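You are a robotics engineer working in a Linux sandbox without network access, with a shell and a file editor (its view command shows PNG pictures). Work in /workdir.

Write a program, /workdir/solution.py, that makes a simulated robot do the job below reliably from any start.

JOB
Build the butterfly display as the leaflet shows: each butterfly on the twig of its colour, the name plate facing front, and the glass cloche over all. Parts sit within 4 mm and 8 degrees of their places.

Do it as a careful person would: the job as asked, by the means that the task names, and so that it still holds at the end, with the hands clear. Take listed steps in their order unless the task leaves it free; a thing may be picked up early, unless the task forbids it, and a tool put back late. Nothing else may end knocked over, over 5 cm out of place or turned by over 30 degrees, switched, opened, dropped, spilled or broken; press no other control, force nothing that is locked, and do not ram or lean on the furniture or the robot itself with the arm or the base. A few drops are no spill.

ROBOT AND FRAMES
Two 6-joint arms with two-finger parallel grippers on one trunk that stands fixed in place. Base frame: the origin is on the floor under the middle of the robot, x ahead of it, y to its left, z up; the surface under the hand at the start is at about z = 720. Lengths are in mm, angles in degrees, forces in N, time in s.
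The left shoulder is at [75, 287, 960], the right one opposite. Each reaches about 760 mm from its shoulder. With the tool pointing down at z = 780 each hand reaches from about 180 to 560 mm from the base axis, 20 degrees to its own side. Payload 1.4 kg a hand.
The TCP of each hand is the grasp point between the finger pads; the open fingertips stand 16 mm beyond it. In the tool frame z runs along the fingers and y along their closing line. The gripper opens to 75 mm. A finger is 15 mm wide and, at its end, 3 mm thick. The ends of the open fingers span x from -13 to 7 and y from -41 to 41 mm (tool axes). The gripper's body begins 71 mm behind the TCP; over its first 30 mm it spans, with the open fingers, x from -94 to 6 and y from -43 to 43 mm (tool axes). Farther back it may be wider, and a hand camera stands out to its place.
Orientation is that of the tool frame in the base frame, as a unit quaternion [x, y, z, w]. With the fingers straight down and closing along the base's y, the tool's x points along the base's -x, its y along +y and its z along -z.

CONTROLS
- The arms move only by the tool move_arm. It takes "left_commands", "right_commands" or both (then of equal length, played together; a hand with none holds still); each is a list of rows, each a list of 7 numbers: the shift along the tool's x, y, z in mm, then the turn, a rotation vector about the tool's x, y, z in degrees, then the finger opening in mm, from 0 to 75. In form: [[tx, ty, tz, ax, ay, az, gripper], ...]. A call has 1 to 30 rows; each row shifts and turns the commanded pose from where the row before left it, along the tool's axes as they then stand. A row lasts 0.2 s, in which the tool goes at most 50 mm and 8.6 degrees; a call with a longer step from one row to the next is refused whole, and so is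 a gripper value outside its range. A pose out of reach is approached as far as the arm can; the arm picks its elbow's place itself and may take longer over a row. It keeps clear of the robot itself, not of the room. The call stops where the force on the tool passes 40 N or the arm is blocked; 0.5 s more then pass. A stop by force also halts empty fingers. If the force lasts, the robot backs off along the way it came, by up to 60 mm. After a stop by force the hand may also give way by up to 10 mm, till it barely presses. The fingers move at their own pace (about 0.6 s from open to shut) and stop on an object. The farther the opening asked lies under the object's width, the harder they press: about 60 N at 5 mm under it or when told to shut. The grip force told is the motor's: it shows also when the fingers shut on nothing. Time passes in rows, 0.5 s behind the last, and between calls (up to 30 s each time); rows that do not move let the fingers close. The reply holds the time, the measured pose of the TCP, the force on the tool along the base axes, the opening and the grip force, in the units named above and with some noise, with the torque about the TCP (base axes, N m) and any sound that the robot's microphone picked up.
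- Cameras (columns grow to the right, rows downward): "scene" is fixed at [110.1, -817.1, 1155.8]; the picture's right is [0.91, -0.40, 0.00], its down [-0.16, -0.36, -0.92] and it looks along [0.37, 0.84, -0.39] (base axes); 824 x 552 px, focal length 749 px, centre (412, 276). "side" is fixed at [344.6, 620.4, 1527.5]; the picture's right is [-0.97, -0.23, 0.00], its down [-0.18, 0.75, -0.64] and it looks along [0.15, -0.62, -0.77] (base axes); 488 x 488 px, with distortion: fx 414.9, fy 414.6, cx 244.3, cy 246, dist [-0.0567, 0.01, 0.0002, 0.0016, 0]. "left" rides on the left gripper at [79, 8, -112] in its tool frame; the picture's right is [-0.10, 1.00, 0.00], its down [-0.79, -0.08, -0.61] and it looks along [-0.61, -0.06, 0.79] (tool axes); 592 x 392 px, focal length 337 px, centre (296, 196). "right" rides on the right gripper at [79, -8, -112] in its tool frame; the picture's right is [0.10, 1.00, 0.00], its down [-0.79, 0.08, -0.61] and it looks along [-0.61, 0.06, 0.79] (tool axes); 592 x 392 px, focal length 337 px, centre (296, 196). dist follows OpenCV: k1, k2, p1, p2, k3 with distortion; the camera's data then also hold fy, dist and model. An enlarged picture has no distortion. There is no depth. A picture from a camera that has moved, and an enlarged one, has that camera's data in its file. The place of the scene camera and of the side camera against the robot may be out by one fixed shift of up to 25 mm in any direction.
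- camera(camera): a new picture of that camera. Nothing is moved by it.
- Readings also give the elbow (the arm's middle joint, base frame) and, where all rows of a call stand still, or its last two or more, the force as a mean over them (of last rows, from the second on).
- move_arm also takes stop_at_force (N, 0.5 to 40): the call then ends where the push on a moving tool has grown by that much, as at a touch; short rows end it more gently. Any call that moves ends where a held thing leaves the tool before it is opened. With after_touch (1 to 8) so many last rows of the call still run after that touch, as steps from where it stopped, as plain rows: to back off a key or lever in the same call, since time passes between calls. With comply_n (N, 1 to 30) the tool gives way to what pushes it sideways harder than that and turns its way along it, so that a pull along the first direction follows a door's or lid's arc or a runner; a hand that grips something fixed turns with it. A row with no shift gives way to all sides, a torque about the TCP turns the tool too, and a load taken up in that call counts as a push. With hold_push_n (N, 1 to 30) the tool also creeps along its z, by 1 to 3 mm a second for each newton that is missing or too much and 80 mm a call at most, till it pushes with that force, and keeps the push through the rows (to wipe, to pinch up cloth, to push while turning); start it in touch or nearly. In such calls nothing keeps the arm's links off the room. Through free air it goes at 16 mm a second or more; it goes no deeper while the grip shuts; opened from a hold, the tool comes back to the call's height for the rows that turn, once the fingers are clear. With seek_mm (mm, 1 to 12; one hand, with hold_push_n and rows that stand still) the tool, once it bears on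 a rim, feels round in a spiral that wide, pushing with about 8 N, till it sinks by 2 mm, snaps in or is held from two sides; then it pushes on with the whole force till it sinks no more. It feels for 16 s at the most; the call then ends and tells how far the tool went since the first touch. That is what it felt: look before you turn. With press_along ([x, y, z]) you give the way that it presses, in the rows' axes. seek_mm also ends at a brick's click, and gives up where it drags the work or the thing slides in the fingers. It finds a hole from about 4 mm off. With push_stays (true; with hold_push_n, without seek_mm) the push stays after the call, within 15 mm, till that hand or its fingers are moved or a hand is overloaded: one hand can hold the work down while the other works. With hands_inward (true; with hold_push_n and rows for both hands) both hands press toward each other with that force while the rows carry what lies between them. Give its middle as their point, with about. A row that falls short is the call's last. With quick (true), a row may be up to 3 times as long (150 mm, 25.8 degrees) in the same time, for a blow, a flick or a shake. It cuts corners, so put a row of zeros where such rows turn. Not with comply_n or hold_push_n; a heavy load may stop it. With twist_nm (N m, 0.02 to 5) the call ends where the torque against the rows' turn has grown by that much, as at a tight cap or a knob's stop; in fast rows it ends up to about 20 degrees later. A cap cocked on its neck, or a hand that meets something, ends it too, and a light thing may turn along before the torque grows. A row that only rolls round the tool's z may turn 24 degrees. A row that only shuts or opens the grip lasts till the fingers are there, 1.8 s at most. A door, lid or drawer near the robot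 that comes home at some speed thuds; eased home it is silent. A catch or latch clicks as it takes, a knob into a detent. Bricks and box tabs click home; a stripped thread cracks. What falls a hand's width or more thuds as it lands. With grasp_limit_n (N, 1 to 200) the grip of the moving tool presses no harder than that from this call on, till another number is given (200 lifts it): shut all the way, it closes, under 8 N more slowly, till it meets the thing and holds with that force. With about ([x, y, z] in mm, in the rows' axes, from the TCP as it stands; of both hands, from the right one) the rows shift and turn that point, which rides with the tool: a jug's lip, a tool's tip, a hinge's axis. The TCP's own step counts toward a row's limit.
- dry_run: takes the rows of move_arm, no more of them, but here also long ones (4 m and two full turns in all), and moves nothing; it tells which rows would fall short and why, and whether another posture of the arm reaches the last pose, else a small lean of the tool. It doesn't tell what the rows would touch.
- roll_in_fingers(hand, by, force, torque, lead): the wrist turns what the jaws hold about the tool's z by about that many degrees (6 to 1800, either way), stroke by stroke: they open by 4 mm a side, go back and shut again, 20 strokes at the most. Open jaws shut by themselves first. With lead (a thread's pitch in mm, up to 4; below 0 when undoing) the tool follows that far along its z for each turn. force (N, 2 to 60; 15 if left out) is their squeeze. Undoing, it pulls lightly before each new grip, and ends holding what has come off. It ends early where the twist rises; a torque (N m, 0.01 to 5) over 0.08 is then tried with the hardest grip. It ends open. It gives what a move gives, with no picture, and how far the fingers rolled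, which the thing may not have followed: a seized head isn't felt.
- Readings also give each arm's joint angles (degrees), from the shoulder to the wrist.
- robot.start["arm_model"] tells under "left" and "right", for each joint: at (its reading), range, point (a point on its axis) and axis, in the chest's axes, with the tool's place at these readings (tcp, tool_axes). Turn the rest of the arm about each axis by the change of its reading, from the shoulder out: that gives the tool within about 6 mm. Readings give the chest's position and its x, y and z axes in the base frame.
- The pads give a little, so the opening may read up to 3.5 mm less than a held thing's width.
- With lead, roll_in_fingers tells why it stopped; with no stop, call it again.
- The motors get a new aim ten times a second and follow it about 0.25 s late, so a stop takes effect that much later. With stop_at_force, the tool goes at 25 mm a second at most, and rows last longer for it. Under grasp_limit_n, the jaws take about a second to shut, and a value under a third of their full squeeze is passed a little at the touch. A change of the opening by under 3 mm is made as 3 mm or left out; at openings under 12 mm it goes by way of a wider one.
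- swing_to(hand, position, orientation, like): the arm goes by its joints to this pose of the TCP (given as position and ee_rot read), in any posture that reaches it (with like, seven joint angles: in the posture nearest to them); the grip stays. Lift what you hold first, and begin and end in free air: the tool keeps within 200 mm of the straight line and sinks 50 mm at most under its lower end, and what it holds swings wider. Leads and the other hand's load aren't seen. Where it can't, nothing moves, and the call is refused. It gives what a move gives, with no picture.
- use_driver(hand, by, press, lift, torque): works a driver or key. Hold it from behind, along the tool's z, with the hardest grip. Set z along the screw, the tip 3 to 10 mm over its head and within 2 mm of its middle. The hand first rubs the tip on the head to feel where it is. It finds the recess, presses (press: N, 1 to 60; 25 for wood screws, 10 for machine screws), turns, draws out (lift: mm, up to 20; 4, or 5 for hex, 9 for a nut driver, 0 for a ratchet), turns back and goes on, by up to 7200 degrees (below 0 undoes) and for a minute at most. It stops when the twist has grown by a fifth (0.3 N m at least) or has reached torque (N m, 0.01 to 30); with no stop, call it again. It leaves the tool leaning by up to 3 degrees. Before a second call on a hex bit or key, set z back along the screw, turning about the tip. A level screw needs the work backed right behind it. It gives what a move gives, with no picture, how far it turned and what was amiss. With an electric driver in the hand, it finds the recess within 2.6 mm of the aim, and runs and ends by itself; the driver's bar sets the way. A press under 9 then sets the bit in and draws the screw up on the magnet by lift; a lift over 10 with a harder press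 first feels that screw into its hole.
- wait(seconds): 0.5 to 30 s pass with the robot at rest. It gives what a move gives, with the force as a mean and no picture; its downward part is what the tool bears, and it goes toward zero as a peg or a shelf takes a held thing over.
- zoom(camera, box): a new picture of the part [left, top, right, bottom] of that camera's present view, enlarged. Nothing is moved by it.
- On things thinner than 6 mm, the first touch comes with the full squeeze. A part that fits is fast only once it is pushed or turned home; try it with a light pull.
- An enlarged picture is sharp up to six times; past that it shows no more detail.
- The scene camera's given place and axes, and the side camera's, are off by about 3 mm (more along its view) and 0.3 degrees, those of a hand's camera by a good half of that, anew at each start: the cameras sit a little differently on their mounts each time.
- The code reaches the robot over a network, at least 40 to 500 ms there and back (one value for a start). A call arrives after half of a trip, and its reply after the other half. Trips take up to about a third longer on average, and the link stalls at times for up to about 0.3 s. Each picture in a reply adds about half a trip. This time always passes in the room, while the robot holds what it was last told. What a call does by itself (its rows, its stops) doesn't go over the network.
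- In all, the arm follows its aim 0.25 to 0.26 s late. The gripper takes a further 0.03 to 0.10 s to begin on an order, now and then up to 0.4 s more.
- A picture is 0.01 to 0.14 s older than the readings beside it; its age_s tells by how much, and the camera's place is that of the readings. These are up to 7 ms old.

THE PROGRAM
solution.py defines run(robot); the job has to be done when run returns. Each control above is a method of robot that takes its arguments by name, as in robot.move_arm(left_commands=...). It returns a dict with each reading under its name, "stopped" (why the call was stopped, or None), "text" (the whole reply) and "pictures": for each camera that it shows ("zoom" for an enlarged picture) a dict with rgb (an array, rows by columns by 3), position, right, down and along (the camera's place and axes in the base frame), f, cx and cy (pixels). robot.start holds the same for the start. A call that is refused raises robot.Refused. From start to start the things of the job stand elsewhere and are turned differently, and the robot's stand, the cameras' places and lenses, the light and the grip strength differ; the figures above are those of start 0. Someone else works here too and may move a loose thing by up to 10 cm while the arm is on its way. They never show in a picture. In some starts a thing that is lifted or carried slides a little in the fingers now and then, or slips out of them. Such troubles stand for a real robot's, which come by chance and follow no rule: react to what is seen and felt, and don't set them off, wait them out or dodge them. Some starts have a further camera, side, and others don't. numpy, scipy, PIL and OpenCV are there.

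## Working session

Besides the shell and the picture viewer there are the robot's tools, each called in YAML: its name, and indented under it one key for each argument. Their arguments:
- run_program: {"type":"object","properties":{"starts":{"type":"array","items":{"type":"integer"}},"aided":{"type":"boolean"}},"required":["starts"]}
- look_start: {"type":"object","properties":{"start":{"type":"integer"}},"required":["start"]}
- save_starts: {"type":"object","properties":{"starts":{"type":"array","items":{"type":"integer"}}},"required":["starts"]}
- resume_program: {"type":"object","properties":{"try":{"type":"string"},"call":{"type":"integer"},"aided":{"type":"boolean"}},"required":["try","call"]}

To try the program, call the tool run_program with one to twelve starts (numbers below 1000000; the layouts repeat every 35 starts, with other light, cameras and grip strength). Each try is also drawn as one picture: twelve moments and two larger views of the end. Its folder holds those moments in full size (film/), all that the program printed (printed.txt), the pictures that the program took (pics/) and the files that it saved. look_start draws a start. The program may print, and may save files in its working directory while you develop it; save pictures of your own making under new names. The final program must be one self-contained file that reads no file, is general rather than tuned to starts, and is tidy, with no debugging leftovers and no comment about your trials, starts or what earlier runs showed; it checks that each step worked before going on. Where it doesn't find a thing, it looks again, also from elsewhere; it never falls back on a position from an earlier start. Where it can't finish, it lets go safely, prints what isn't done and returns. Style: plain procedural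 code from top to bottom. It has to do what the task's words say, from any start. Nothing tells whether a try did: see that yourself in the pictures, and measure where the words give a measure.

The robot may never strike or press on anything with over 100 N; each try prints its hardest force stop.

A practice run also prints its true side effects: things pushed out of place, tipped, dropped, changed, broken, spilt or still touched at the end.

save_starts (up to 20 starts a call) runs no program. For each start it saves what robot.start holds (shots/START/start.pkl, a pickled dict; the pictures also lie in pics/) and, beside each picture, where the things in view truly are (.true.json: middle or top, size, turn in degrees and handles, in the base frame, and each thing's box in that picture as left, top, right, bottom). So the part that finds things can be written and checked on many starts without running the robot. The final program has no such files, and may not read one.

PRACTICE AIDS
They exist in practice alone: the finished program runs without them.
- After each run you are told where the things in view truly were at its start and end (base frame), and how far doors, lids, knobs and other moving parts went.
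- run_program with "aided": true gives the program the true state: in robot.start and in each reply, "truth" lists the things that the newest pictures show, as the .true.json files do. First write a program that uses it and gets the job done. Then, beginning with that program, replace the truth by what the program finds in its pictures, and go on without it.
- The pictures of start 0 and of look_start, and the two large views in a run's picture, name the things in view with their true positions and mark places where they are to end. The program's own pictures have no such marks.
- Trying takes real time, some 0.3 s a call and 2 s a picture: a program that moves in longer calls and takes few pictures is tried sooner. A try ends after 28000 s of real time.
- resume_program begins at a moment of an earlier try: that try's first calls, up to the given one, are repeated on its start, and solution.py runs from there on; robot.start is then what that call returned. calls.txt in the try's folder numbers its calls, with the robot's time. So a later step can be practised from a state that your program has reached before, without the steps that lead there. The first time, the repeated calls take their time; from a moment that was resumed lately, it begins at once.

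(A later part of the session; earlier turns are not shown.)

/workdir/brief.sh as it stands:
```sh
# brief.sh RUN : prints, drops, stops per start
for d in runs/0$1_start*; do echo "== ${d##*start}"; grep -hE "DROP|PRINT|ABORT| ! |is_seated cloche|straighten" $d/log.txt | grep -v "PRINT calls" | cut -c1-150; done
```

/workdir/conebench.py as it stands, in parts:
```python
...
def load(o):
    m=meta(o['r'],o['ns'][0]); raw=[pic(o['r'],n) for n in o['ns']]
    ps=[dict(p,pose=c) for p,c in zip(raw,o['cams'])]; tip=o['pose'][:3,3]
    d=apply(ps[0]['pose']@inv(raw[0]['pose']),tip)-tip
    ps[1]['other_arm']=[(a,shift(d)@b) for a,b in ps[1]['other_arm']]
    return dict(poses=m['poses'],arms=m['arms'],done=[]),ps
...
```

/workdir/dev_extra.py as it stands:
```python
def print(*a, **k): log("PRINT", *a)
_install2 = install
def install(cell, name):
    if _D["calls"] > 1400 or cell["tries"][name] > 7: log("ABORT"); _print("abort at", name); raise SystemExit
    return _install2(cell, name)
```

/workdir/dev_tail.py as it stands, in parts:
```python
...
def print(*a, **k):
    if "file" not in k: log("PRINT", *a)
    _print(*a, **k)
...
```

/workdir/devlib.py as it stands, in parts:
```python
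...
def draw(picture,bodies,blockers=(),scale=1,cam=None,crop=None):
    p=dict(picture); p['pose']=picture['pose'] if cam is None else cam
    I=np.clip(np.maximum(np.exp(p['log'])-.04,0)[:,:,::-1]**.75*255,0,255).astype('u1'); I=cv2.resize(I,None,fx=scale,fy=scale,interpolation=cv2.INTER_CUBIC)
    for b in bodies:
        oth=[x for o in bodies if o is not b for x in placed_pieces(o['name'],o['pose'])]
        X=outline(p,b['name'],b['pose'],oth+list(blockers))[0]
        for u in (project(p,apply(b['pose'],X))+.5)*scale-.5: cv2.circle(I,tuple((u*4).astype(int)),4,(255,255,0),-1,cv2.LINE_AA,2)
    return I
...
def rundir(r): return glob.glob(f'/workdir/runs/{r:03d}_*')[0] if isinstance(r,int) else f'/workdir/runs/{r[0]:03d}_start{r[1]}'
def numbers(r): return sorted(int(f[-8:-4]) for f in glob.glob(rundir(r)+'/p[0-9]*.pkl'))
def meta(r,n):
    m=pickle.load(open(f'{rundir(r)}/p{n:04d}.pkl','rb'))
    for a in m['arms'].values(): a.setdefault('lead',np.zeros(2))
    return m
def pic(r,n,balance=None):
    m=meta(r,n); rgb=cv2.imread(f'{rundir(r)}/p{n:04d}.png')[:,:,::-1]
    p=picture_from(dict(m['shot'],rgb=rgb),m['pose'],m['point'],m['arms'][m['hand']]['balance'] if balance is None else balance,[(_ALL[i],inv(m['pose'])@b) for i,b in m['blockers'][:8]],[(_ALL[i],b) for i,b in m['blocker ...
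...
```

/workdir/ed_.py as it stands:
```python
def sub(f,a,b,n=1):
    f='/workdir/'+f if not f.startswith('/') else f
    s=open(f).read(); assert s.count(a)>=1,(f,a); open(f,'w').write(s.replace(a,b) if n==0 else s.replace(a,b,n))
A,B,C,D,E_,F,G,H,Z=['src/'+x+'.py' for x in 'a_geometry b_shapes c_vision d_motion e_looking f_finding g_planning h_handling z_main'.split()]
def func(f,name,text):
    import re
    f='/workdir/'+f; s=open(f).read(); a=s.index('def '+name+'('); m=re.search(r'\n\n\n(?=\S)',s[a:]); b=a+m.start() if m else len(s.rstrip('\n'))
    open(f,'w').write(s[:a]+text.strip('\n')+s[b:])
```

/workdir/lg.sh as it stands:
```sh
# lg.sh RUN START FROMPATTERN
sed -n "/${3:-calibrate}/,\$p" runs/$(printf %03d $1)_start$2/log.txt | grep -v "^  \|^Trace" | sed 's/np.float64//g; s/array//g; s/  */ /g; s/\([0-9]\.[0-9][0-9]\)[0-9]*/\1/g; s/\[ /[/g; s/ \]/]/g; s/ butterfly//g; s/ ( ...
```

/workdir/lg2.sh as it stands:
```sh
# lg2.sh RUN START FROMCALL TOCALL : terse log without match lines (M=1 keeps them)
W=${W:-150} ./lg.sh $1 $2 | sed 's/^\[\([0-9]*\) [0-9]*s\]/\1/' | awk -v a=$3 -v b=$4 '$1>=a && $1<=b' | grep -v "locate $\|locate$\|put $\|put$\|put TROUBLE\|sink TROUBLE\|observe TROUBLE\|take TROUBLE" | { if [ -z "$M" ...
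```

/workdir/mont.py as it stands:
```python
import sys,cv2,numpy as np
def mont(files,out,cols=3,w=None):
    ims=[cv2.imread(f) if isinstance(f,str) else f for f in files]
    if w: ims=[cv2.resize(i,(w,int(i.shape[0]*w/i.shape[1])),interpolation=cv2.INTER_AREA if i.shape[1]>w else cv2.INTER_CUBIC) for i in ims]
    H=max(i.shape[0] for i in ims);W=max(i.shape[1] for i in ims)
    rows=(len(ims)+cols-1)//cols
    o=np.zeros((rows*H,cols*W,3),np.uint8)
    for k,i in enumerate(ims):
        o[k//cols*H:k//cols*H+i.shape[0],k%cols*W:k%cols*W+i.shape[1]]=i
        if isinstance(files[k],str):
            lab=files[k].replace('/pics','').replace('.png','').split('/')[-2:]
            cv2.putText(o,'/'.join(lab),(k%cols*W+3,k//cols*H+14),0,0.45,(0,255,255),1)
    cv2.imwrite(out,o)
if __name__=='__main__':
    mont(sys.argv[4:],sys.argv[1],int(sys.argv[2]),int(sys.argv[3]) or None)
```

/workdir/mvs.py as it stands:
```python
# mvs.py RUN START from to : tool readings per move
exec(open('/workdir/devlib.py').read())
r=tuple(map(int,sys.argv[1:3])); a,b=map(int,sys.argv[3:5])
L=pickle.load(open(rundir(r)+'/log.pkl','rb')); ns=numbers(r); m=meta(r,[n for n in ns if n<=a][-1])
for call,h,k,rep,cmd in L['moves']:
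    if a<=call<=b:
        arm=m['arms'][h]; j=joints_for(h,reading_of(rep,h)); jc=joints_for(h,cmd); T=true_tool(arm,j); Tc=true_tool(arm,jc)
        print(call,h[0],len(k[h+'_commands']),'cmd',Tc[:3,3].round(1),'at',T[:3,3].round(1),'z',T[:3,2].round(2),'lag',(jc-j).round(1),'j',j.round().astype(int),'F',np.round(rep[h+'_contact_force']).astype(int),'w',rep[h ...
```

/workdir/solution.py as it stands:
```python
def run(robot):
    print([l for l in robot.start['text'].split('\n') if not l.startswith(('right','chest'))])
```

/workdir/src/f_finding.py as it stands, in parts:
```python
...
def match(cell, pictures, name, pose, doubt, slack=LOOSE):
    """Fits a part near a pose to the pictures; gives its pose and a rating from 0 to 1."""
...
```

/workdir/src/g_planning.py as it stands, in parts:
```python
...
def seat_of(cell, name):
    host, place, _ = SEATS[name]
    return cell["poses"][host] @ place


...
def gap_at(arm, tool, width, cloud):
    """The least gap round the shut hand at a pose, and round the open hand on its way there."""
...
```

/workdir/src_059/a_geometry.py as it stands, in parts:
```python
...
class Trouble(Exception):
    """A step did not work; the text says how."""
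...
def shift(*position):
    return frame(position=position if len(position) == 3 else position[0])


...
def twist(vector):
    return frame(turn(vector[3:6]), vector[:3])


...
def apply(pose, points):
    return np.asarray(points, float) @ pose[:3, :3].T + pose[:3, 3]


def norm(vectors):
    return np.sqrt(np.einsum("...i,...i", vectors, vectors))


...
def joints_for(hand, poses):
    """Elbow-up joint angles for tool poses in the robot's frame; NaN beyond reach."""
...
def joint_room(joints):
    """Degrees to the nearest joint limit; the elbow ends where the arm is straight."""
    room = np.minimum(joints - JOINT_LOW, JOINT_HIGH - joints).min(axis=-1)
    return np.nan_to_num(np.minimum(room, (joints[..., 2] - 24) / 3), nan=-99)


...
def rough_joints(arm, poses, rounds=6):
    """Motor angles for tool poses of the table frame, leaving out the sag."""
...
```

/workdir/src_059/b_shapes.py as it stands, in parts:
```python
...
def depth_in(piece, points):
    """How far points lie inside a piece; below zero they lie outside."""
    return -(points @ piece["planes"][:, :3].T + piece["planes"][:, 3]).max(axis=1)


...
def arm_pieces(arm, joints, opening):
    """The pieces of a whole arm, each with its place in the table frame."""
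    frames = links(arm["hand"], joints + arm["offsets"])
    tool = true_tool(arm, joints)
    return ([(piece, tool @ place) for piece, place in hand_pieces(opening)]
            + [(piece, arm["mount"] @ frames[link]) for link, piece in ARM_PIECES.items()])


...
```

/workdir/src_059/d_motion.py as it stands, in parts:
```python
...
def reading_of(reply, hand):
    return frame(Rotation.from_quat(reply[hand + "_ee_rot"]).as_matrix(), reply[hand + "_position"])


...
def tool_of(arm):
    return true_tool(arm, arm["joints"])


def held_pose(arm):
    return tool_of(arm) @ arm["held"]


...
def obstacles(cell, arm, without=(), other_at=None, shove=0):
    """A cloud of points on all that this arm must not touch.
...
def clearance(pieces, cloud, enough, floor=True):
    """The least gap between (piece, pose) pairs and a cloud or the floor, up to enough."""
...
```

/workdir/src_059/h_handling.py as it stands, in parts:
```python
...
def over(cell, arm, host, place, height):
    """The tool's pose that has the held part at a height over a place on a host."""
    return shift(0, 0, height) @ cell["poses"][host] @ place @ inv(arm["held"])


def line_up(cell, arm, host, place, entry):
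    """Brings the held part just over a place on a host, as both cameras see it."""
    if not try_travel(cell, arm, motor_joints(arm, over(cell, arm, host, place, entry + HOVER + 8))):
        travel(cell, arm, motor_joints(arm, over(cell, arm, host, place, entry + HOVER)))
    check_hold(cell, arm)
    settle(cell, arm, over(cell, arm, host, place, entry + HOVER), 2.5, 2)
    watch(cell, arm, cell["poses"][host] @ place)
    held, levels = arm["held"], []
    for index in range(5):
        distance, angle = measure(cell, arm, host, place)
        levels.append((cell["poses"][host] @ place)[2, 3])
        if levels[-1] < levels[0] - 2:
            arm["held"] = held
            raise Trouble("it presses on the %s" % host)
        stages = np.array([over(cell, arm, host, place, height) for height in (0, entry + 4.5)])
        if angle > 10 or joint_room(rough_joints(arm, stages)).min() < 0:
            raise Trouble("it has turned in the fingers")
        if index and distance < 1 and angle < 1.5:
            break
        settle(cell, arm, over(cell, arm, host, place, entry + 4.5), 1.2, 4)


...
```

resume_program:
  try: "059_start27"
  call: 96

```text
start 27: the program ran to its end; ended at 192 s after 0 calls; force stops 0; side effects: flutter cone is still touched; picture: runs/062_start27/film.png
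truly, at the start (base frame, mm): round cloche base middle [532.0, -50.0, 747.0], turned -89.0 degrees; lower branch middle [504.0, 167.0, 748.0], turned -16.0 degrees; blue butterfly middle [516.0, -310.0, 763.0], turned -89.0 degrees; orange butterfly middle [592.0, -339.0, 763.0], turned -89.0 degrees; white butterfly middle [442.0, -356.0, 763.0], turned -89.0 degrees; green butterfly middle [589.0, -189.0, 763.0], turned -89.0 degrees; upper branch middle [368.0, 75.0, 764.0], turned 99.0 degrees; yellow butterfly middle [443.0, -431.0, 763.0], turned -89.0 degrees; red butterfly middle [590.0, -264.0, 763.0], turned -89.0 degrees; pink butterfly middle [441.0, -281.0, 763.0], turned -89.0 degrees; teal butterfly middle [518.0, -385.0, 763.0], turned -89.0 degrees; purple butterfly middle [515.0, -235.0, 763.0], turned -89.0 degrees; snail shell middle [384.0, 360.0, 744.0], turned 91.0 degrees; toadstool middle [381.0, 408.0, 741.0], turned 16.0 degrees; fir cone middle [528.0, 409.0, 742.0], turned -10.0 degrees; butterfly name plate middle [392.0, -52.0, 748.0], turned -89.0 degrees
truly, at the end (base frame, mm): round cloche base middle [532.0, -50.0, 747.0], turned -89.0 degrees; lower branch middle [504.0, 167.0, 748.0], turned -16.0 degrees; blue butterfly middle [516.0, -310.0, 763.0], turned -89.0 degrees; orange butterfly middle [592.0, -339.0, 763.0], turned -89.0 degrees; white butterfly middle [442.0, -356.0, 763.0], turned -89.0 degrees; green butterfly middle [589.0, -189.0, 763.0], turned -89.0 degrees; upper branch middle [368.0, 75.0, 764.0], turned 99.0 degrees; yellow butterfly middle [443.0, -431.0, 763.0], turned -89.0 degrees; red butterfly middle [590.0, -264.0, 763.0], turned -89.0 degrees; pink butterfly middle [441.0, -281.0, 763.0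], turned -89.0 degrees; teal butterfly middle [518.0, -385.0, 763.0], turned -89.0 degrees; purple butterfly middle [515.0, -235.0, 763.0], turned -89.0 degrees; snail shell middle [384.0, 360.0, 744.0], turned 91.0 degrees; toadstool middle [381.0, 408.0, 741.0], turned 16.0 degrees; fir cone middle [497.0, -97.0, 823.0], turned 21.0 degrees; butterfly name plate middle [392.0, -52.0, 748.0], turned -89.0 degrees
['time: 192.2', 'left_position: [495.3, -91.8, 828.7]', 'left_ee_rot: [-0.03, 0.909, -0.009, 0.415]', 'left_contact_force: [-0.1, -1.5, 1.5]', 'left_moment: [0.08, 0.03, 0.02]', 'left_width: 19.4', 'left_gripper_force: 34.1', 'left_joint angles: [49.1, 54.4, 0.0, 68.7, 20.2, 125.2, 40.9]', 'left_elbow: [213.9, 123.0, 1114.2]', "left joints allow a turn about the tool's z of: [160.0, -70.0]"]
```

```bash
cd /workdir && python3 build.py final; export OMP_NUM_THREADS=1; python3 mvs.py 56 385 190 196 | cut -c1-170;  python3 mvs.py 50 357 474 479 | cut -c1-170; python3 mvs.py 21 3 140 145 2>&1 | tail -6 | cut -c1-170; W=170 ./lg2.sh 56 385 185 215 | cut -c1-150; cat slides.py | head -20
```

```text
2444 lines
190 l 3 cmd [-137.8  445.4    9. ] at [-138.1  443.8    6.7] z [ 0.34 -0.02 -0.94] lag [ 0.1 -0.5 -0.1  0.3  0.3  0.3] j [ 18  20 134   6  -6  20] F [-1  0  0] w 38.4 
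191 l 3 cmd [-137.8  446.4    9.2] at [-138.2  444.8    6.7] z [ 0.34 -0.02 -0.94] lag [ 0.1 -0.4 -0.2  0.5  0.2  0.3] j [ 18  21 134   6  -6  20] F [ 1 -1 -1] w 38.4 
192 l 2 cmd [-137.8  446.4    9.2] at [-137.8  445.4    7.8] z [ 0.34 -0.02 -0.94] lag [ 0.1 -0.4  0.1 -0.   0.2  0.1] j [ 18  20 133   7  -6  21] F [-2 -1  0] w 23.2 
193 l 5 cmd [-136.8  446.8   27.2] at [-138.6  445.9   24.3] z [ 0.33 -0.02 -0.94] lag [-0.  -0.7  0.2 -0.4  0.2 -0.1] j [ 18  17 132  11  -6  21] F [ 0  1 -1] w 23.2 
194 l 4 cmd [-136.1  445.7   45.6] at [-136.5  445.4   43.3] z [ 0.34 -0.02 -0.94] lag [-0.1 -0.5  0.1  0.   0.2  0. ] j [ 18  14 131  15  -6  20] F [ 1  0 -1] w 23.2 
195 l 24 cmd [-36.9  43.7  66.2] at [-129.1  442.   129.4] z [ 0.34 -0.02 -0.94] lag [-56.8  43.6 -51.2   9.2  19.1 -56.1] j [ 17   6 119  36  -6  19] F [-1  0 -1] w 0.0 
196 l 5 cmd [-226.3  446.9  169.7] at [-224.8  446.4  170.2] z [ 0.23  0.   -0.97] lag [ 0.3 -0.1  0.2  0.1 -0.   0.1] j [ 24 -11 124  54  -4  24] F [-2  0 -1] w 0.0 
474 r 3 cmd [-71.9 -55.6 -16.1] at [-84.5 -62.8  -7.5] z [ 0.41  0.21 -0.89] lag [-0.5  4.6 -3.2 -1.6  1.3  0.2] j [ 25  15 163 -30   2 -96] F [-2  1  4] w 35.0 stopped i
475 r 3 cmd [-81.8 -59.5 -12.3] at [-84.2 -62.5  -8.8] z [ 0.41  0.21 -0.89] lag [-0.1  1.5 -0.9 -0.2  0.8 -0. ] j [ 25  16 163 -30   3 -96] F [-13  -4  19] w 34.8 
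476 r 3 cmd [-79.4 -57.2 -15.2] at [-83.8 -62.4  -9.5] z [ 0.41  0.22 -0.89] lag [-0.2  2.4 -1.8  0.1  1.3 -0.2] j [ 25  16 163 -31   3 -96] F [-20  -6  30] w 34.8 
477 r 2 cmd [-79.4 -57.2 -15.2] at [-80.2 -61.9  -6.8] z [ 0.42  0.21 -0.88] lag [-0.5  2.6 -1.6  0.4  2.3 -0.4] j [ 25  16 163 -31   2 -96] F [ 1  1 -1] w 21.5 stopped i
478 r 5 cmd [-78.6 -61.2  10.9] at [-79.6 -60.5  10. ] z [ 0.43  0.22 -0.88] lag [ 0.2 -0.1 -0.4  0.8 -0.7  0.2] j [ 25   9 163 -25   3 -96] F [ 2  2 -4] w 0.0 
479 r 12 cmd [-161.3 -153.8  150.7] at [-161.1 -153.3  147.8] z [ 0.26  0.31 -0.91] lag [ 0.2 -0.6 -0.3  0.4 -0.5  0.7] j [-12 -25 138  51  23 -59] F [2 1 0] w 0.0 
140 l 1 cmd [-21.2 474.7  -4.6] at [-23.9 474.5  -6.6] z [ 0.35 -0.34 -0.87] lag [-0.3 -0.2 -0.3  0.   0.4 -0.5] j [  37   54   89   31  -30 -102] F [ 0  0 -1] w 34.6 
141 l 1 cmd [-18.7 472.4 -12. ] at [-20.6 472.7  -8.4] z [ 0.36 -0.34 -0.87] lag [-0.3  0.8 -0.8  0.2  0.3 -0.5] j [  36   54   89   30  -30 -103] F [-2 -1  1] w 34.6 
142 l 1 cmd [-21.  471.3 -15.2] at [-21.7 471.9 -10.9] z [ 0.36 -0.34 -0.87] lag [-0.2  0.8 -0.6  0.2  0.3 -0.4] j [  36   54   89   30  -30 -103] F [2 2 1] w 34.6 
143 l 2 cmd [-21.  471.3 -15.2] at [-21.8 471.9 -10.9] z [ 0.36 -0.34 -0.87] lag [-0.2  0.8 -0.8  0.4  0.4 -0.3] j [  36   54   90   30  -30 -103] F [-1  0  2] w 19.7 
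144 l 3 cmd [-19.8 472.2   5.6] at [-22.5 471.1  -2. ] z [ 0.35 -0.34 -0.87] lag [-0.1 -0.7 -0.7  1.1  0.  -0.2] j [  36   53   90   31  -30 -103] F [0 0 0] w 0.0 stopped
145 l 19 cmd [-54.1 384.7 167.2] at [-54.6 385.1 163.2] z [ 0.07  0.22 -0.97] lag [-0.2 -0.1 -0.7  0.7  0.3 -0.1] j [ 12  31  75  67  11 -60] F [ 0  1 -2] w 0.0 
187 is_seated toadstool False [-100. 401. -27.6 0. 0.2 -132.6]
192 take width 23.2
195 ! left stopped in row 6 (left hand): the held thing left the tool; the commanded pose is now the measured one ['heard: thud']
195 PRINT toadstool: it is not in the fingers
195 ===== toadstool
201 guesses toadstool [0.78 0.72 0.53 0.48 0.48] (([-125., 361., -26.]), 'tilt 75')
207 is_seated toadstool False [-88.9 298.8 -22.5 -62.2 55.3 79.7]
211 plan toadstool merit -39 left [3 0 32] y-10 p60
215 is_seated toadstool False [-89. 300. -23.2 -62.1 54.8 79.7]
import glob,re,sys,numpy as np
tot=0
for d in sorted(glob.glob('/workdir/runs/0[23]*_start*')):
    r=int(d.split('/')[-1][:3])
    if r<int(sys.argv[1]): continue
    try: L=open(d+'/log.txt').read().split('\n')
    except: continue
    name=None; out=[]; n=0; k=0
    for l in L:
        if '=====' in l: name=l.split('===== ')[1].split()[0]
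        if '] take width' in l: n+=1; k=0
        m=re.search(r'^\[(\d+).*fit_held .* d\[(.*?)\]',l)
        if m:
            k+=1; v=np.array(m[2].split(),float)
            if (np.linalg.norm(v[:3])>3.8 and name!='cloche') or np.linalg.norm(v[3:5])>7 or abs(v[2])>3.3: out.append(f'{m[1]} {name}#{k} {v[:5].round().astype(int).tolist()}'.replace(', ',' '))
        if 'not in the fingers' in l and 'PRINT' in l and r!=32: out.append('LOST '+name)
    tot+=n
    if n: print(d.split('/')[-1].replace('_start','/'),n,*out,sep='; ')
print(tot)
```

```bash
cd /workdir; python3 build.py
```

```text
2549 lines
```

run_program:
  starts: [30,31,32,33,34,62]

```text
start 30: the program ran to its end; ended at 1425 s after 1010 calls; force stops 0; side effects: none; picture: runs/063_start30/film.png
truly, at the start (base frame, mm): round cloche base middle [422.0, -100.0, 747.0], turned -90.0 degrees; lower branch middle [353.0, 90.0, 765.0], turned -90.0 degrees; blue butterfly middle [402.0, -360.0, 763.0], turned -90.0 degrees; orange butterfly middle [477.0, -390.0, 763.0], turned -90.0 degrees; white butterfly middle [327.0, -405.0, 763.0], turned -90.0 degrees; green butterfly middle [477.0, -240.0, 763.0], turned -90.0 degrees; upper branch middle [437.0, 79.0, 752.0], turned -78.0 degrees; yellow butterfly middle [327.0, -480.0, 763.0], turned -90.0 degrees; red butterfly middle [477.0, -315.0, 763.0], turned -90.0 degrees; pink butterfly middle [327.0, -330.0, 763.0], turned -90.0 degrees; teal butterfly middle [402.0, -435.0, 763.0], turned -90.0 degrees; purple butterfly middle [402.0, -285.0, 763.0], turned -90.0 degrees; snail shell middle [298.0, 143.0, 744.0], turned 8.0 degrees; toadstool middle [353.0, 188.0, 750.0], turned 104.0 degrees; fir cone middle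 [262.0, 387.0, 731.0], turned 13.0 degrees; butterfly name plate middle [282.0, -100.0, 748.0], turned -90.0 degrees
truly, at the end (base frame, mm): round cloche base middle [422.0, -100.0, 747.0], turned -90.0 degrees; lower branch middle [443.0, -100.0, 784.0], turned -90.0 degrees; blue butterfly middle [426.0, -46.0, 816.0], turned -90.0 degrees; orange butterfly middle [428.0, -151.0, 816.0], turned -91.0 degrees; white butterfly middle [469.0, -74.0, 816.0], turned -89.0 degrees; green butterfly middle [469.0, -125.0, 816.0], turned -90.0 degrees; upper branch middle [424.0, -99.0, 837.0], turned -91.0 degrees; yellow butterfly middle [399.0, -68.0, 870.0], turned -88.0 degrees; red butterfly middle [400.0, -129.0, 870.0], turned -89.0 degrees; pink butterfly middle [447.0, -67.0, 870.0], turned -89.0 degrees; teal butterfly middle [447.0, -135.0, 870.0], turned -90.0 degrees; purple butterfly middle [425.0, -100.0, 889.0], turned -91.0 degrees; snail shell middle [388.0, -100.0, 773.0], turned -147.0 degrees; toadstool middle [388.0, -57.0, 778.0], turned 21.0 degrees; fir cone middle [388.0, -143.0, 779.0], turned 165.0 degrees; butterfly name plate middle [362.0, -101.0, 771.0], turned -90.0 degrees

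start 31: the program ran to its end; ended at 1316 s after 912 calls; force stops 0; side effects: none; picture: runs/063_start31/film.png
truly, at the start (base frame, mm): round cloche base middle [477.0, -93.0, 747.0], turned -89.0 degrees; lower branch middle [404.0, 96.0, 765.0], turned -89.0 degrees; blue butterfly middle [461.0, -353.0, 763.0], turned -89.0 degrees; orange butterfly middle [537.0, -382.0, 763.0], turned -89.0 degrees; white butterfly middle [387.0, -399.0, 763.0], turned -89.0 degrees; green butterfly middle [534.0, -232.0, 763.0], turned -89.0 degrees; upper branch middle [545.0, 89.0, 768.0], turned -89.0 degrees; yellow butterfly middle [389.0, -474.0, 763.0], turned -89.0 degrees; red butterfly middle [536.0, -307.0, 763.0], turned -89.0 degrees; pink butterfly middle [386.0, -324.0, 763.0], turned -89.0 degrees; teal butterfly middle [463.0, -428.0, 763.0], turned -89.0 degrees; purple butterfly middle [460.0, -278.0, 763.0], turned -89.0 degrees; snail shell middle [621.0, 134.0, 744.0], turned 81.0 degrees; toadstool middle [472.0, 122.0, 750.0], turned 35.0 degrees; fir cone middle [338.0, 316.0, 751.0], turned 165.0 degrees; butterfly name plate middle [337.0, -95.0, 748.0], turned -89.0 degrees
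truly, at the end (base frame, mm): round cloche base middle [477.0, -93.0, 747.0], turned -89.0 degrees; lower branch middle [496.0, -92.0, 784.0], turned -90.0 degrees; blue butterfly middle [482.0, -40.0, 816.0], turned -90.0 degrees; orange butterfly middle [480.0, -143.0, 816.0], turned -89.0 degrees; white butterfly middle [521.0, -65.0, 816.0], turned -90.0 degrees; green butterfly middle [523.0, -117.0, 816.0], turned -89.0 degrees; upper branch middle [478.0, -93.0, 837.0], turned -89.0 degrees; yellow butterfly middle [452.0, -65.0, 870.0], turned -89.0 degrees; red butterfly middle [454.0, -122.0, 870.0], turned -88.0 degrees; pink butterfly middle [502.0, -57.0, 870.0], turned -88.0 degrees; teal butterfly middle [503.0, -124.0, 870.0], turned -89.0 degrees; purple butterfly middle [479.0, -94.0, 889.0], turned -88.0 degrees; snail shell middle [442.0, -93.0, 773.0], turned 43.0 degrees; toadstool middle [442.0, -50.0, 778.0], turned 41.0 degrees; fir cone middle [443.0, -137.0, 779.0], turned 101.0 degrees; butterfly name plate middle [417.0, -94.0, 771.0], turned -89.0 degrees

start 32: the program ran to its end; ended at 1386 s after 925 calls; force stops 0; side effects: none; picture: runs/063_start32/film.png
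truly, at the start (base frame, mm): round cloche base middle [528.0, 4.0, 747.0], turned -90.0 degrees; lower branch middle [458.0, 194.0, 765.0], turned -90.0 degrees; blue butterfly middle [508.0, -256.0, 763.0], turned -90.0 degrees; orange butterfly middle [583.0, -286.0, 763.0], turned -90.0 degrees; white butterfly middle [433.0, -301.0, 763.0], turned -90.0 degrees; green butterfly middle [583.0, -136.0, 763.0], turned -90.0 degrees; upper branch middle [599.0, 184.0, 768.0], turned -90.0 degrees; yellow butterfly middle [434.0, -376.0, 763.0], turned -90.0 degrees; red butterfly middle [583.0, -211.0, 763.0], turned -90.0 degrees; pink butterfly middle [433.0, -226.0, 763.0], turned -90.0 degrees; teal butterfly middle [508.0, -331.0, 763.0], turned -90.0 degrees; purple butterfly middle [508.0, -181.0, 763.0], turned -90.0 degrees; snail shell middle [393.0, 293.0, 744.0], turned -163.0 degrees; toadstool middle [438.0, 487.0, 741.0], turned -15.0 degrees; fir cone middle [401.0, 210.0, 751.0], turned 146.0 degrees; butterfly name plate middle [388.0, 4.0, 748.0], turned -90.0 degrees
truly, at the end (base frame, mm): round cloche base middle [528.0, 4.0, 747.0], turned -90.0 degrees; lower branch middle [548.0, 5.0, 784.0], turned -89.0 degrees; blue butterfly middle [531.0, 58.0, 816.0], turned -87.0 degrees; orange butterfly middle [532.0, -47.0, 816.0], turned -87.0 degrees; white butterfly middle [571.0, 32.0, 816.0], turned -88.0 degrees; green butterfly middle [572.0, -22.0, 816.0], turned -89.0 degrees; upper branch middle [529.0, 5.0, 837.0], turned -89.0 degrees; yellow butterfly middle [505.0, 33.0, 870.0], turned -85.0 degrees; red butterfly middle [505.0, -24.0, 870.0], turned -88.0 degrees; pink butterfly middle [552.0, 40.0, 870.0], turned -88.0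 degrees; teal butterfly middle [552.0, -28.0, 870.0], turned -88.0 degrees; purple butterfly middle [532.0, 6.0, 889.0], turned -89.0 degrees; snail shell middle [494.0, 4.0, 773.0], turned -164.0 degrees; toadstool middle [494.0, 48.0, 778.0], turned -13.0 degrees; fir cone middle [494.0, -39.0, 779.0], turned 151.0 degrees; butterfly name plate middle [468.0, 4.0, 771.0], turned -90.0 degrees

start 33: the program ran to its end; ended at 1686 s after 927 calls; force stops 0; side effects: none; picture: runs/063_start33/film.png
truly, at the start (base frame, mm): round cloche base middle [472.0, -50.0, 747.0], turned -90.0 degrees; lower branch middle [463.0, 141.0, 759.0], turned 109.0 degrees; blue butterfly middle [452.0, -310.0, 763.0], turned -90.0 degrees; orange butterfly middle [527.0, -340.0, 763.0], turned -90.0 degrees; white butterfly middle [377.0, -355.0, 763.0], turned -90.0 degrees; green butterfly middle [527.0, -190.0, 763.0], turned -90.0 degrees; upper branch middle [544.0, 130.0, 768.0], turned -90.0 degrees; yellow butterfly middle [377.0, -430.0, 763.0], turned -90.0 degrees; red butterfly middle [527.0, -265.0, 763.0], turned -90.0 degrees; pink butterfly middle [377.0, -280.0, 763.0], turned -90.0 degrees; teal butterfly middle [452.0, -385.0, 763.0], turned -90.0 degrees; purple butterfly middle [452.0, -235.0, 763.0], turned -90.0 degrees; snail shell middle [330.0, 399.0, 744.0], turned -10.0 degrees; toadstool middle [333.0, 316.0, 750.0], turned 105.0 degrees; fir cone middle [373.0, 384.0, 751.0], turned -22.0 degrees; butterfly name plate middle [332.0, -50.0, 748.0], turned -90.0 degrees
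truly, at the end (base frame, mm): round cloche base middle [472.0, -50.0, 747.0], turned -90.0 degrees; lower branch middle [492.0, -50.0, 784.0], turned -90.0 degrees; blue butterfly middle [477.0, 2.0, 816.0], turned -90.0 degrees; orange butterfly middle [476.0, -104.0, 816.0], turned -91.0 degrees; white butterfly middle [515.0, -25.0, 816.0], turned -90.0 degrees; green butterfly middle [516.0, -77.0, 816.0], turned -89.0 degrees; upper branch middle [473.0, -50.0, 837.0], turned -89.0 degrees; yellow butterfly middle [450.0, -20.0, 870.0], turned -90.0 degrees; red butterfly middle [451.0, -80.0, 870.0], turned -89.0 degrees; pink butterfly middle [495.0, -17.0, 870.0], turned -88.0 degrees; teal butterfly middle [498.0, -85.0, 870.0], turned -90.0 degrees; purple butterfly middle [475.0, -51.0, 889.0], turned -89.0 degrees; snail shell middle [438.0, -50.0, 773.0], turned 48.0 degrees; toadstool middle [438.0, -7.0, 778.0], turned 108.0 degrees; fir cone middle [438.0, -93.0, 779.0], turned 8.0 degrees; butterfly name plate middle [413.0, -50.0, 771.0], turned -90.0 degrees

start 34: the program ran to its end; ended at 1479 s after 860 calls; force stops 0; side effects: none; picture: runs/063_start34/film.png
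truly, at the start (base frame, mm): round cloche base middle [472.0, -164.0, 747.0], turned -88.0 degrees; lower branch middle [398.0, 24.0, 765.0], turned -88.0 degrees; blue butterfly middle [460.0, -425.0, 763.0], turned -88.0 degrees; orange butterfly middle [535.0, -452.0, 763.0], turned -88.0 degrees; white butterfly middle [386.0, -472.0, 763.0], turned -88.0 degrees; green butterfly middle [531.0, -302.0, 763.0], turned -88.0 degrees; upper branch middle [582.0, 42.0, 764.0], turned -69.0 degrees; yellow butterfly middle [388.0, -547.0, 763.0], turned -88.0 degrees; red butterfly middle [533.0, -377.0, 763.0], turned -88.0 degrees; pink butterfly middle [384.0, -397.0, 763.0], turned -88.0 degrees; teal butterfly middle [462.0, -500.0, 763.0], turned -88.0 degrees; purple butterfly middle [457.0, -350.0, 763.0], turned -88.0 degrees; snail shell middle [324.0, 217.0, 744.0], turned 21.0 degrees; toadstool middle [322.0, 61.0, 750.0], turned -93.0 degrees; fir cone middle [312.0, 106.0, 751.0], turned -53.0 degrees; butterfly name plate middle [332.0, -168.0, 748.0], turned -88.0 degrees
truly, at the end (base frame, mm): round cloche base middle [472.0, -164.0, 747.0], turned -88.0 degrees; lower branch middle [492.0, -163.0, 784.0], turned -88.0 degrees; blue butterfly middle [475.0, -110.0, 816.0], turned -90.0 degrees; orange butterfly middle [477.0, -214.0, 816.0], turned -87.0 degrees; white butterfly middle [517.0, -136.0, 816.0], turned -88.0 degrees; green butterfly middle [518.0, -188.0, 816.0], turned -90.0 degrees; upper branch middle [473.0, -164.0, 837.0], turned -89.0 degrees; yellow butterfly middle [449.0, -135.0, 870.0], turned -91.0 degrees; red butterfly middle [451.0, -196.0, 870.0], turned -88.0 degrees; pink butterfly middle [498.0, -129.0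, 870.0], turned -88.0 degrees; teal butterfly middle [499.0, -199.0, 870.0], turned -89.0 degrees; purple butterfly middle [477.0, -164.0, 889.0], turned -88.0 degrees; snail shell middle [438.0, -165.0, 773.0], turned -28.0 degrees; toadstool middle [437.0, -122.0, 778.0], turned 156.0 degrees; fir cone middle [439.0, -207.0, 779.0], turned 144.0 degrees; butterfly name plate middle [412.0, -166.0, 771.0], turned -88.0 degrees

start 62: the program ran to its end; ended at 1661 s after 957 calls; force stops 0; side effects: none; picture: runs/063_start62/film.png
truly, at the start (base frame, mm): round cloche base middle [532.0, -50.0, 747.0], turned -89.0 degrees; lower branch middle [504.0, 167.0, 748.0], turned -16.0 degrees; blue butterfly middle [516.0, -310.0, 763.0], turned -89.0 degrees; orange butterfly middle [592.0, -339.0, 763.0], turned -89.0 degrees; white butterfly middle [442.0, -356.0, 763.0], turned -89.0 degrees; green butterfly middle [589.0, -189.0, 763.0], turned -89.0 degrees; upper branch middle [368.0, 75.0, 764.0], turned 99.0 degrees; yellow butterfly middle [443.0, -431.0, 763.0], turned -89.0 degrees; red butterfly middle [590.0, -264.0, 763.0], turned -89.0 degrees; pink butterfly middle [441.0, -281.0, 763.0], turned -89.0 degrees; teal butterfly middle [518.0, -385.0, 763.0], turned -89.0 degrees; purple butterfly middle [515.0, -235.0, 763.0], turned -89.0 degrees; snail shell middle [384.0, 360.0, 744.0], turned 91.0 degrees; toadstool middle [381.0, 408.0, 741.0], turned 16.0 degrees; fir cone middle [528.0, 409.0, 742.0], turned -10.0 degrees; butterfly name plate middle [392.0, -52.0, 748.0], turned -89.0 degrees
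truly, at the end (base frame, mm): round cloche base middle [532.0, -50.0, 747.0], turned -89.0 degrees; lower branch middle [552.0, -49.0, 784.0], turned -90.0 degrees; blue butterfly middle [538.0, 2.0, 816.0], turned -89.0 degrees; orange butterfly middle [537.0, -101.0, 816.0], turned -91.0 degrees; white butterfly middle [578.0, -24.0, 816.0], turned -92.0 degrees; green butterfly middle [577.0, -74.0, 816.0], turned -88.0 degrees; upper branch middle [533.0, -49.0, 837.0], turned -89.0 degrees; yellow butterfly middle [509.0, -19.0, 870.0], turned -87.0 degrees; red butterfly middle [510.0, -79.0, 870.0], turned -89.0 degrees; pink butterfly middle [555.0, -16.0, 870.0], turned -92.0 degrees; teal butterfly middle [557.0, -81.0, 870.0], turned -86.0 degrees; purple butterfly middle [537.0, -48.0, 889.0], turned -90.0 degrees; snail shell middle [498.0, -50.0, 773.0], turned 105.0 degrees; toadstool middle [497.0, -7.0, 778.0], turned 15.0 degrees; fir cone middle [499.0, -93.0, 779.0], turned 31.0 degrees; butterfly name plate middle [473.0, -51.0, 771.0], turned -89.0 degrees
```

```bash
cd /workdir && python3 build.py final; ./brief.sh 63 | grep -v "cloche False" | cut -c1-170 | tail -70
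```

```text
2444 lines
== 30
[194 328s] PRINT snail: it does not go in; trying again
[539 774s] PRINT orange butterfly: it does not go in; trying again
[731 1039s] straighten  (21.6s)
[803 1132s] straighten  (22.5s)
[1008 1419s] is_seated cloche True [-0.3 -1.9  0.   0.  -0.  -0. ] (0.0s)
[1010 1425s] PRINT The display is complete.
== 31
[910 1309s] is_seated cloche True [ 1.6 -0.9  0.4  0.   0.   0. ] (0.0s)
[912 1316s] PRINT The display is complete.
== 32
[923 1380s] is_seated cloche True [-0.1 -2.1 -0.1  0.   0.   0. ] (0.0s)
[925 1386s] PRINT The display is complete.
== 33
[347 671s]    ! left None ['the left forearm leant on something, up to 5 N']
[348 672s]    ! left None ['the left forearm leant on something, up to 6 N']
[349 674s]    ! left None ['the left forearm leant on something, up to 5 N']
[351 677s]    ! left None ['the left forearm leant on something, up to 8 N']
[352 679s]    ! left None ['the left forearm leant on something, up to 5 N']
[353 680s] PRINT lower branch: it does not go in; trying again
[470 884s] PRINT white butterfly: it does not go in; trying again
[925 1678s] is_seated cloche True [ 1.3 -1.  -0.   0.   0.  -0. ] (0.0s)
[927 1686s] PRINT The display is complete.
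== 34
[193 368s]    ! left None ['heard: thud']
[858 1472s] is_seated cloche True [ 2.8 -0.1  0.6 -0.   0.  -0. ] (0.0s)
[860 1479s] PRINT The display is complete.
== 62
[549 933s] straighten  (16.1s)
[847 1463s] straighten  (16.9s)
[955 1653s] is_seated cloche True [-0.1 -0.7  1.2  0.  -0.   0. ] (0.0s)
[957 1661s] PRINT The display is complete.
```

```bash
cd /workdir && export OMP_NUM_THREADS=1; grep -H "leant" runs/0[3-6]*/log.txt | cut -d: -f1 | uniq -c; W=170 ./lg2.sh 63 33 318 375 | cut -c1-150; python3 mvs.py 63 33 338 356 | cut -c1-175; W=170 ./lg2.sh 63 34 186 200 | cut -c1-150
```

```text
      5 runs/063_start33/log.txt
321 is_seated lower branch False [-150.2 142. -7.9 63.1 -74.8 60.9]
325 plan lower branch merit 0 left [-5 -1 49] y-170 p60 STOP [-85. 190. -32. 0. 0. 90.]
327 glance #86 [327] lower branch d[1.2 1.1 -1.]
329 glance #87 [329] lower branch d[-1.2 -1.3 0.2]
329 is_seated lower branch False [-150.2 141.7 -8.7 62.9 -74.7 60.8]
332 take width 25.2
340 #88 tray s0.64 tilt 0.0 yaw 0.0
340 fit_held #89 s0.65 d[0.1 4.1 -1.3 -0.7 0.8 15.]
340 off [-0.4 1.4 23.2 -0.5 0.7 15.2]
344 #90 tray s0.81 tilt 0.0 yaw 0.0
344 fit_held #91 s0.71 d[-0.1 0.1 0.5 0.1 -0. 0.4]
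344 off [-1.4 0.9 18.2 -0.1 -0.1 0.3]
347 ! left None ['the left forearm leant on something, up to 5 N']
348 ! left None ['the left forearm leant on something, up to 6 N']
349 ! left None ['the left forearm leant on something, up to 5 N']
351 ! left None ['the left forearm leant on something, up to 8 N']
352 ! left None ['the left forearm leant on something, up to 5 N']
353 PRINT lower branch: it does not go in; trying again
354 plan lower branch merit 0 left [-8 1 50] y174 p59 STOP [-150. 94. -36. -0. -0. 90.]
362 ===== lower branch
366 guesses lower branch [0.79 0.79 0.79 0.78 0.65 0.44 0.42 0.4 0.39 0.37] (([-154., 130., -17.]), 'tilt 39')
366 is_seated lower branch False [-155.2 97.6 -18.9 -34. 26.3 87.1]
370 plan lower branch merit 0 right [5 -2 49] y-20 p60
372 glance #94 [372] lower branch d[0.3 -1.2 -1.5]
374 glance #95 [374] lower branch d[0.3 0.1 0.5]
374 is_seated lower branch False [-154.6 96.4 -20. -33.8 26.3 87.1]
338 r 12 cmd [-158.6   55.8  133.9] at [-157.3   56.7  136.2] z [ 0.27  0.47 -0.84] lag [ 0.1  0.   0.4 -0.2 -0.1 -0.2] j [ 48  12 113  23   8 -13] F [2 0 1] w 74.5 
341 l 13 cmd [-84.8 192.7  41.8] at [-85.6 192.2  43.4] z [-0.09 -0.85 -0.52] lag [ 0.2  0.9 -0.9  1.1 -0.3  1.1] j [ -7  31 117  29 -59  88] F [-1 -1  1] w 25.2 
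342 l 3 cmd [-84.4 193.7  41.9] at [-85.6 192.7  43.5] z [-0.1  -0.85 -0.52] lag [ 0.3  0.8 -0.7  0.7 -0.3  0.8] j [ -7  32 117  30 -59  89] F [-2 -1  1] w 25.2 
345 l 3 cmd [-83.7 194.8  39.7] at [-85.  193.5  41.5] z [-0.1  -0.85 -0.52] lag [ 0.3  0.8 -0.7  0.8 -0.3  0.9] j [ -6  32 117  30 -59  89] F [-2 -1  0] w 25.2 
346 l 3 cmd [-83.6 195.3  38.9] at [-84.9 194.1  40.8] z [-0.1  -0.85 -0.52] lag [ 0.3  0.8 -0.7  0.8 -0.3  0.8] j [ -6  32 117  30 -59  89] F [-1  0  0] w 25.2 
347 l 4 cmd [-84.6 195.5  29.9] at [-83.  193.6  37.5] z [-0.09 -0.85 -0.52] lag [ 0.4  1.7 -0.3  0.2 -0.2  0.6] j [ -6  33 117  29 -60  90] F [-3 -1  3] w 25.2 
348 l 3 cmd [-86.5 195.8  26.5] at [-81.9 193.3  36.7] z [-0.09 -0.85 -0.52] lag [ 0.4  1.9 -0.   0.3 -0.2  0.8] j [ -6  33 117  28 -60  90] F [0 0 5] w 25.2 
349 l 5 cmd [-82.  195.   42.5] at [-83.6 194.4  40.3] z [-0.1  -0.85 -0.52] lag [ 0.2 -0.1 -0.3  0.4 -0.3  0.4] j [ -6  33 116  31 -59  90] F [-1  0  0] w 25.2 
350 l 3 cmd [-84.4 194.8  41.9] at [-84.7 194.2  40.8] z [-0.1  -0.85 -0.52] lag [ 0.2 -0.1 -0.   0.2 -0.3  0.3] j [ -6  32 117  30 -59  90] F [ 2  0 -1] w 25.2 
351 l 4 cmd [-86.4 194.3  30.2] at [-81.2 193.3  37.3] z [-0.09 -0.85 -0.52] lag [ 0.1  1.4  0.   0.6 -0.2  0.3] j [ -6  33 117  28 -60  90] F [-2 -1  3] w 25.2 
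352 l 4 cmd [-83.  194.6  42.7] at [-84.6 194.8  40.5] z [-0.1  -0.85 -0.52] lag [ 0.1 -0.2 -0.2  0.1 -0.3 -0.4] j [ -6  32 117  31 -60  91] F [ 0 -1  0] w 25.2 
353 l 3 cmd [-83.  194.6  42.7] at [-84.6 194.8  40.5] z [-0.1  -0.85 -0.52] lag [ 0.1 -0.2 -0.2  0.1 -0.3 -0.4] j [ -6  32 117  31 -60  91] F [ 1 -2 -2] w 25.2 
354 l 5 cmd [-83.  194.7  57.6] at [-85.5 194.8  54.8] z [-0.1  -0.85 -0.52] lag [ 0.1 -0.2 -0.4  0.1 -0.2 -0.2] j [ -6  30 116  34 -60  90] F [ 0  0 -1] w 25.2 
355 r 12 cmd [-100.2 -250.4  386.5] at [ -98.1 -249.8  385.1] z [ 0.65 -0.01 -0.76] lag [-0.1 -0.4 -0.   0.3 -0.1  0.4] j [ 0 -8 78 70  0  0] F [0 1 0] w 74.5 
356 l 5 cmd [-149.9   98.2   46.9] at [-148.6  101.1   46.5] z [-0.1  -0.85 -0.52] lag [-0.5 -0.   0.3 -1.1 -0.  -0.7] j [-26  22 136  -7 -54  55] F [ 5 -1 -3] w 25.2 
186 #41 base s0.91 tilt 0.0 yaw 0.0
186 fit_held #42 s0.50 d[-0.8 -0.4 0.6 -1.1 0.2 0.6]
186 off [0. -0.5 0.3 -1.1 0.2 0.5]
186 sink [0.4 0. -0.]
191 #43 base s0.95 tilt 0.0 yaw 0.0
191 is_seated snail True [-0.5 0. 0.7 0.3 1.2 -30.]
191 ===== toadstool
193 ! left None ['heard: thud']
198 guesses toadstool [0.84 0.82 0.81 0.52 0.23] (([-131., 172., -28.]), 'tilt 74')
198 is_seated toadstool False [-99.9 148.7 -24.4 57.2 54.3 -60.6]
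```

```bash
cd /workdir && export OMP_NUM_THREADS=1; cat > t10.py <<'E'
from devlib import *
r=(63,33); L=pickle.load(open(rundir(r)+'/log.pkl','rb')); m=meta(r,344); arm=m['arms']['left']
print('cloche',m['poses']['cloche'][:3,3], [ (n,meta(r,n)['poses']['cloche'][:3,3].round(1).tolist()) for n in numbers(r)[40:300:40]])
for c in (344,347,351):
    rep=[x for x in L['moves'] if x[0]<=c][-1][3]; j=joints_for('left',reading_of(rep,'left'))
    pts=apply(m['poses']['cloche'],SHAPES['cloche']['cloud']); out=[]
    for i,(piece,pose) in enumerate(arm_pieces(arm,j,25)):
        d=depth_in(piece,apply(inv(pose),pts)); k=d.argmax()
        if d.max()>-40: out.append((i,round(-d.max(),1),apply(inv(pose),pts[k]).round().tolist(),pts[k].round().tolist()))
    print(c,out)
p=pic(r,344); I=draw(p,[]); p2=pic(r,340)
cv2.imwrite('v/a.png',np.hstack([I,cv2.resize(cv2.imread(sorted(glob.glob(rundir(r)+'/film/*'))[6]),(627,392))]))
print([os.path.basename(f) for f in sorted(glob.glob(rundir(r)+'/film/*'))])
E
python3 t10.py
```

```text
cloche [ 57.41 349.56 -36.52] [(85, [57.4, 352.1, -36.7]), (186, [57.4, 349.2, -36.6]), (294, [57.8, 350.2, -37.1]), (430, [56.8, 348.6, -36.2]), (535, [56.8, 348.6, -36.2]), (649, [57.7, 351.1, -36.3]), (756, [57.7, 351.1, -36.3])]
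344 [(6, np.float64(34.9), [39.0, 73.0, -92.0], [10.0, 282.0, 57.0]), (7, np.float64(26.9), [32.0, 55.0, -111.0], [-6.0, 297.0, 72.0]), (8, np.float64(21.4), [24.0, 63.0, -121.0], [-10.0, 302.0, 85.0]), (10, np.float64(15.2), [67.0, 43.0, -155.0], [-25.0, 355.0, 66.0]), (11, np.float64(29.0), [56.0, 43.0, -162.0], [-25.0, 355.0, 79.0]), (13, np.float64(0.8), [110.0, 38.0, 76.0], [9.0, 341.0, 135.0])]
347 [(6, np.float64(34.1), [40.0, 69.0, -91.0], [8.0, 283.0, 50.0]), (7, np.float64(26.0), [32.0, 53.0, -109.0], [-6.0, 296.0, 66.0]), (8, np.float64(19.9), [22.0, 65.0, -116.0], [-6.0, 297.0, 79.0]), (10, np.float64(12.3), [114.0, 40.0, -134.0], [-24.0, 362.0, 9.0]), (11, np.float64(26.3), [93.0, 40.0, -147.0], [-24.0, 362.0, 35.0]), (13, np.float64(-2.6), [107.0, 35.0, 67.0], [2.0, 341.0, 132.0])]
351 [(6, np.float64(34.2), [41.0, 67.0, -91.0], [8.0, 283.0, 50.0]), (7, np.float64(25.8), [32.0, 53.0, -108.0], [-5.0, 295.0, 66.0]), (8, np.float64(18.6), [22.0, 64.0, -116.0], [-6.0, 297.0, 79.0]), (10, np.float64(10.4), [109.0, 38.0, -137.0], [-24.0, 362.0, 16.0]), (11, np.float64(24.6), [93.0, 39.0, -147.0], [-24.0, 362.0, 35.0]), (13, np.float64(-2.6), [107.0, 26.0, 72.0], [7.0, 331.0, 133.0])]
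['00_0s.png', '01_63s.png', '02_102s.png', '03_189s.png', '04_264s.png', '05_418s.png', '06_578s.png', '07_842s.png', '08_990s.png', '09_1224s.png', '10_1433s.png', '11_1686s.png']
```

```bash
cd /workdir && export OMP_NUM_THREADS=1; cat > t11.py <<'E'
from devlib import *
import re,collections
from multiprocessing import Pool
def work(d):
    r=(int(d[5:8]),int(d.split('start')[1])); cps=sorted(glob.glob(d+'/cp*.pkl')); out=[]
    for l in open(d+'/log.txt'):
        m=re.match(r'\[(\d+) \d+s\] observe off',l)
        if not m: continue
        n=int(m[1]); ns=[k for k in numbers(r) if k>n]
        mm=meta(r,ns[0]); arm=[a for a in mm['arms'].values() if a['holds']]
        if not arm or arm[0]['holds']=='cloche': continue
        arm=arm[0]; name=arm['holds']; c=pickle.load(open([f for f in cps if int(f[-8:-4])<n][-1],'rb')); c.update(poses=mm['poses'],arms=mm['arms'])
        if SEATS[name][0] not in c['poses']: continue
        dz=(held_pose(arm)-seat_of(c,name))[:3,3]
        if norm(dz[:2])>8 or dz[2]<SEATS[name][2]: continue
        out.append((r,n,name,gap_at(arm,shift(-dz)@tool_of(arm),arm['width'],obstacles(c,arm))))
    return out
with Pool(2) as P: R=sum(P.map(work,sorted(glob.glob('runs/05[678]_*')+glob.glob('runs/063_*'))),[])
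g=np.array([x[3] for x in R]); print(len(g),np.percentile(g,(0,1,5,25,50)).round(1)); print([(x[0],x[1],x[2][:6],round(float(x[3]),1)) for x in R if x[3]<-2.5])
E
time python3 t11.py
```

```text
525 [-999.    -0.5    0.1    1.1    2.1]
[((56, 389), 178, 'snail', -2.7), ((57, 438), 900, 'teal b', -999.0), ((58, 476), 174, 'snail', -4.9)]
real	0m5.954s
user	0m8.696s
sys	0m0.350s
```

```bash
cd /workdir && export OMP_NUM_THREADS=1; python3 - <<'E'
from ed_ import *
sub(H,'''        stages = np.array([over(cell, arm, host, place, height) for height in (0, entry + 4.5)])
        if angle > 10 or joint_room(rough_joints(arm, stages)).min() < 0:
            raise Trouble("it has turned in the fingers")
''','''        stages = rough_joints(arm, np.array([over(cell, arm, host, place, height) for height in (0, entry + 4.5)]))
        if angle > 10 or joint_room(stages).min() < 0:
            raise Trouble("it has turned in the fingers")
        if clearance(arm_pieces(arm, stages[0], arm["width"]), obstacles(cell, arm), 0) < 3 * TIGHTEST:
            raise Trouble("as it sits in the fingers, the arm would meet something")
''')
E
cat > t12.py <<'E'
from devlib import *
import re,collections
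from multiprocessing import Pool
def work(d):
    r=(int(d[5:8]),int(d.split('start')[1])); L=pickle.load(open(d+'/log.pkl','rb')); out=[]; name=None; M={x[0]:x for x in L['moves']}
    cps=sorted(glob.glob(d+'/cp*.pkl'))
    for l in open(d+'/log.txt'):
        if '=====' in l: name=l.split('===== ')[1].strip()
        m=re.match(r'\[(\d+) \d+s\] take width',l)
        if not m or name=='cloche': continue
        n=int(m[1])
        if n+3 not in M or n+2 not in M: continue
        h=M[n+3][1]; rows=M[n+3][2][h+'_commands']
        if len(rows)<8 or M[n+2][1]!=h: continue
        if len(rows)==30 and n+4 in M: rows=rows+M[n+4][2].get(h+'_commands',[])
        arm=meta(r,[k for k in numbers(r) if k>n][0])['arms'][h]; prev=M[n+2][4]; o=[]
        for row in rows: prev=prev@twist(np.array(row[:6])); o.append((arm['mount']@prev)[:3,3])
        o=np.array(o); out.append((r,n,name,len(rows),o[:,2].max(),o[:,2].mean(),o[:,0].max(),o[:,0].min()))
    return out
with Pool(2) as P: R=sum(P.map(work,sorted(glob.glob('runs/05[678]_*')+glob.glob('runs/063_*'))),[])
pickle.dump(R,open('t12.pkl','wb'))
for k in ('cone','snail','toad','plate','branch','butt'):
    a=np.array([x[3:] for x in R if k in x[2]]); print(k,len(a),'rows,zmax,zmean,xmax,xmin',*np.percentile(a,(10,50,90),axis=0).T.round().astype(int))
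E
time python3 t12.py
```

```text
cone 27 rows,zmax,zmean,xmax,xmin [15 28 34] [ 91 170 281] [ 70 133 192] [-37  11  68] [-152 -124  -58]
snail 21 rows,zmax,zmean,xmax,xmin [12 18 32] [ 79 103 241] [ 66  81 168] [-32 -12  21] [-149 -122  -49]
toad 23 rows,zmax,zmean,xmax,xmin [16 21 29] [104 164 260] [ 83 115 199] [-35 -17  37] [-149 -122  -47]
plate 22 rows,zmax,zmean,xmax,xmin [9 9 9] [ 97 100 103] [71 74 76] [-71 -58 -40] [-139 -126 -110]
branch 50 rows,zmax,zmean,xmax,xmin [12 18 34] [123 179 235] [ 91 119 172] [-10  22  89] [-151  -60    9]
butt 162 rows,zmax,zmean,xmax,xmin [10 14 18] [126 147 209] [ 89 101 148] [16 45 69] [-90 -17  37]
real	0m2.532s
user	0m2.668s
sys	0m0.152s
```

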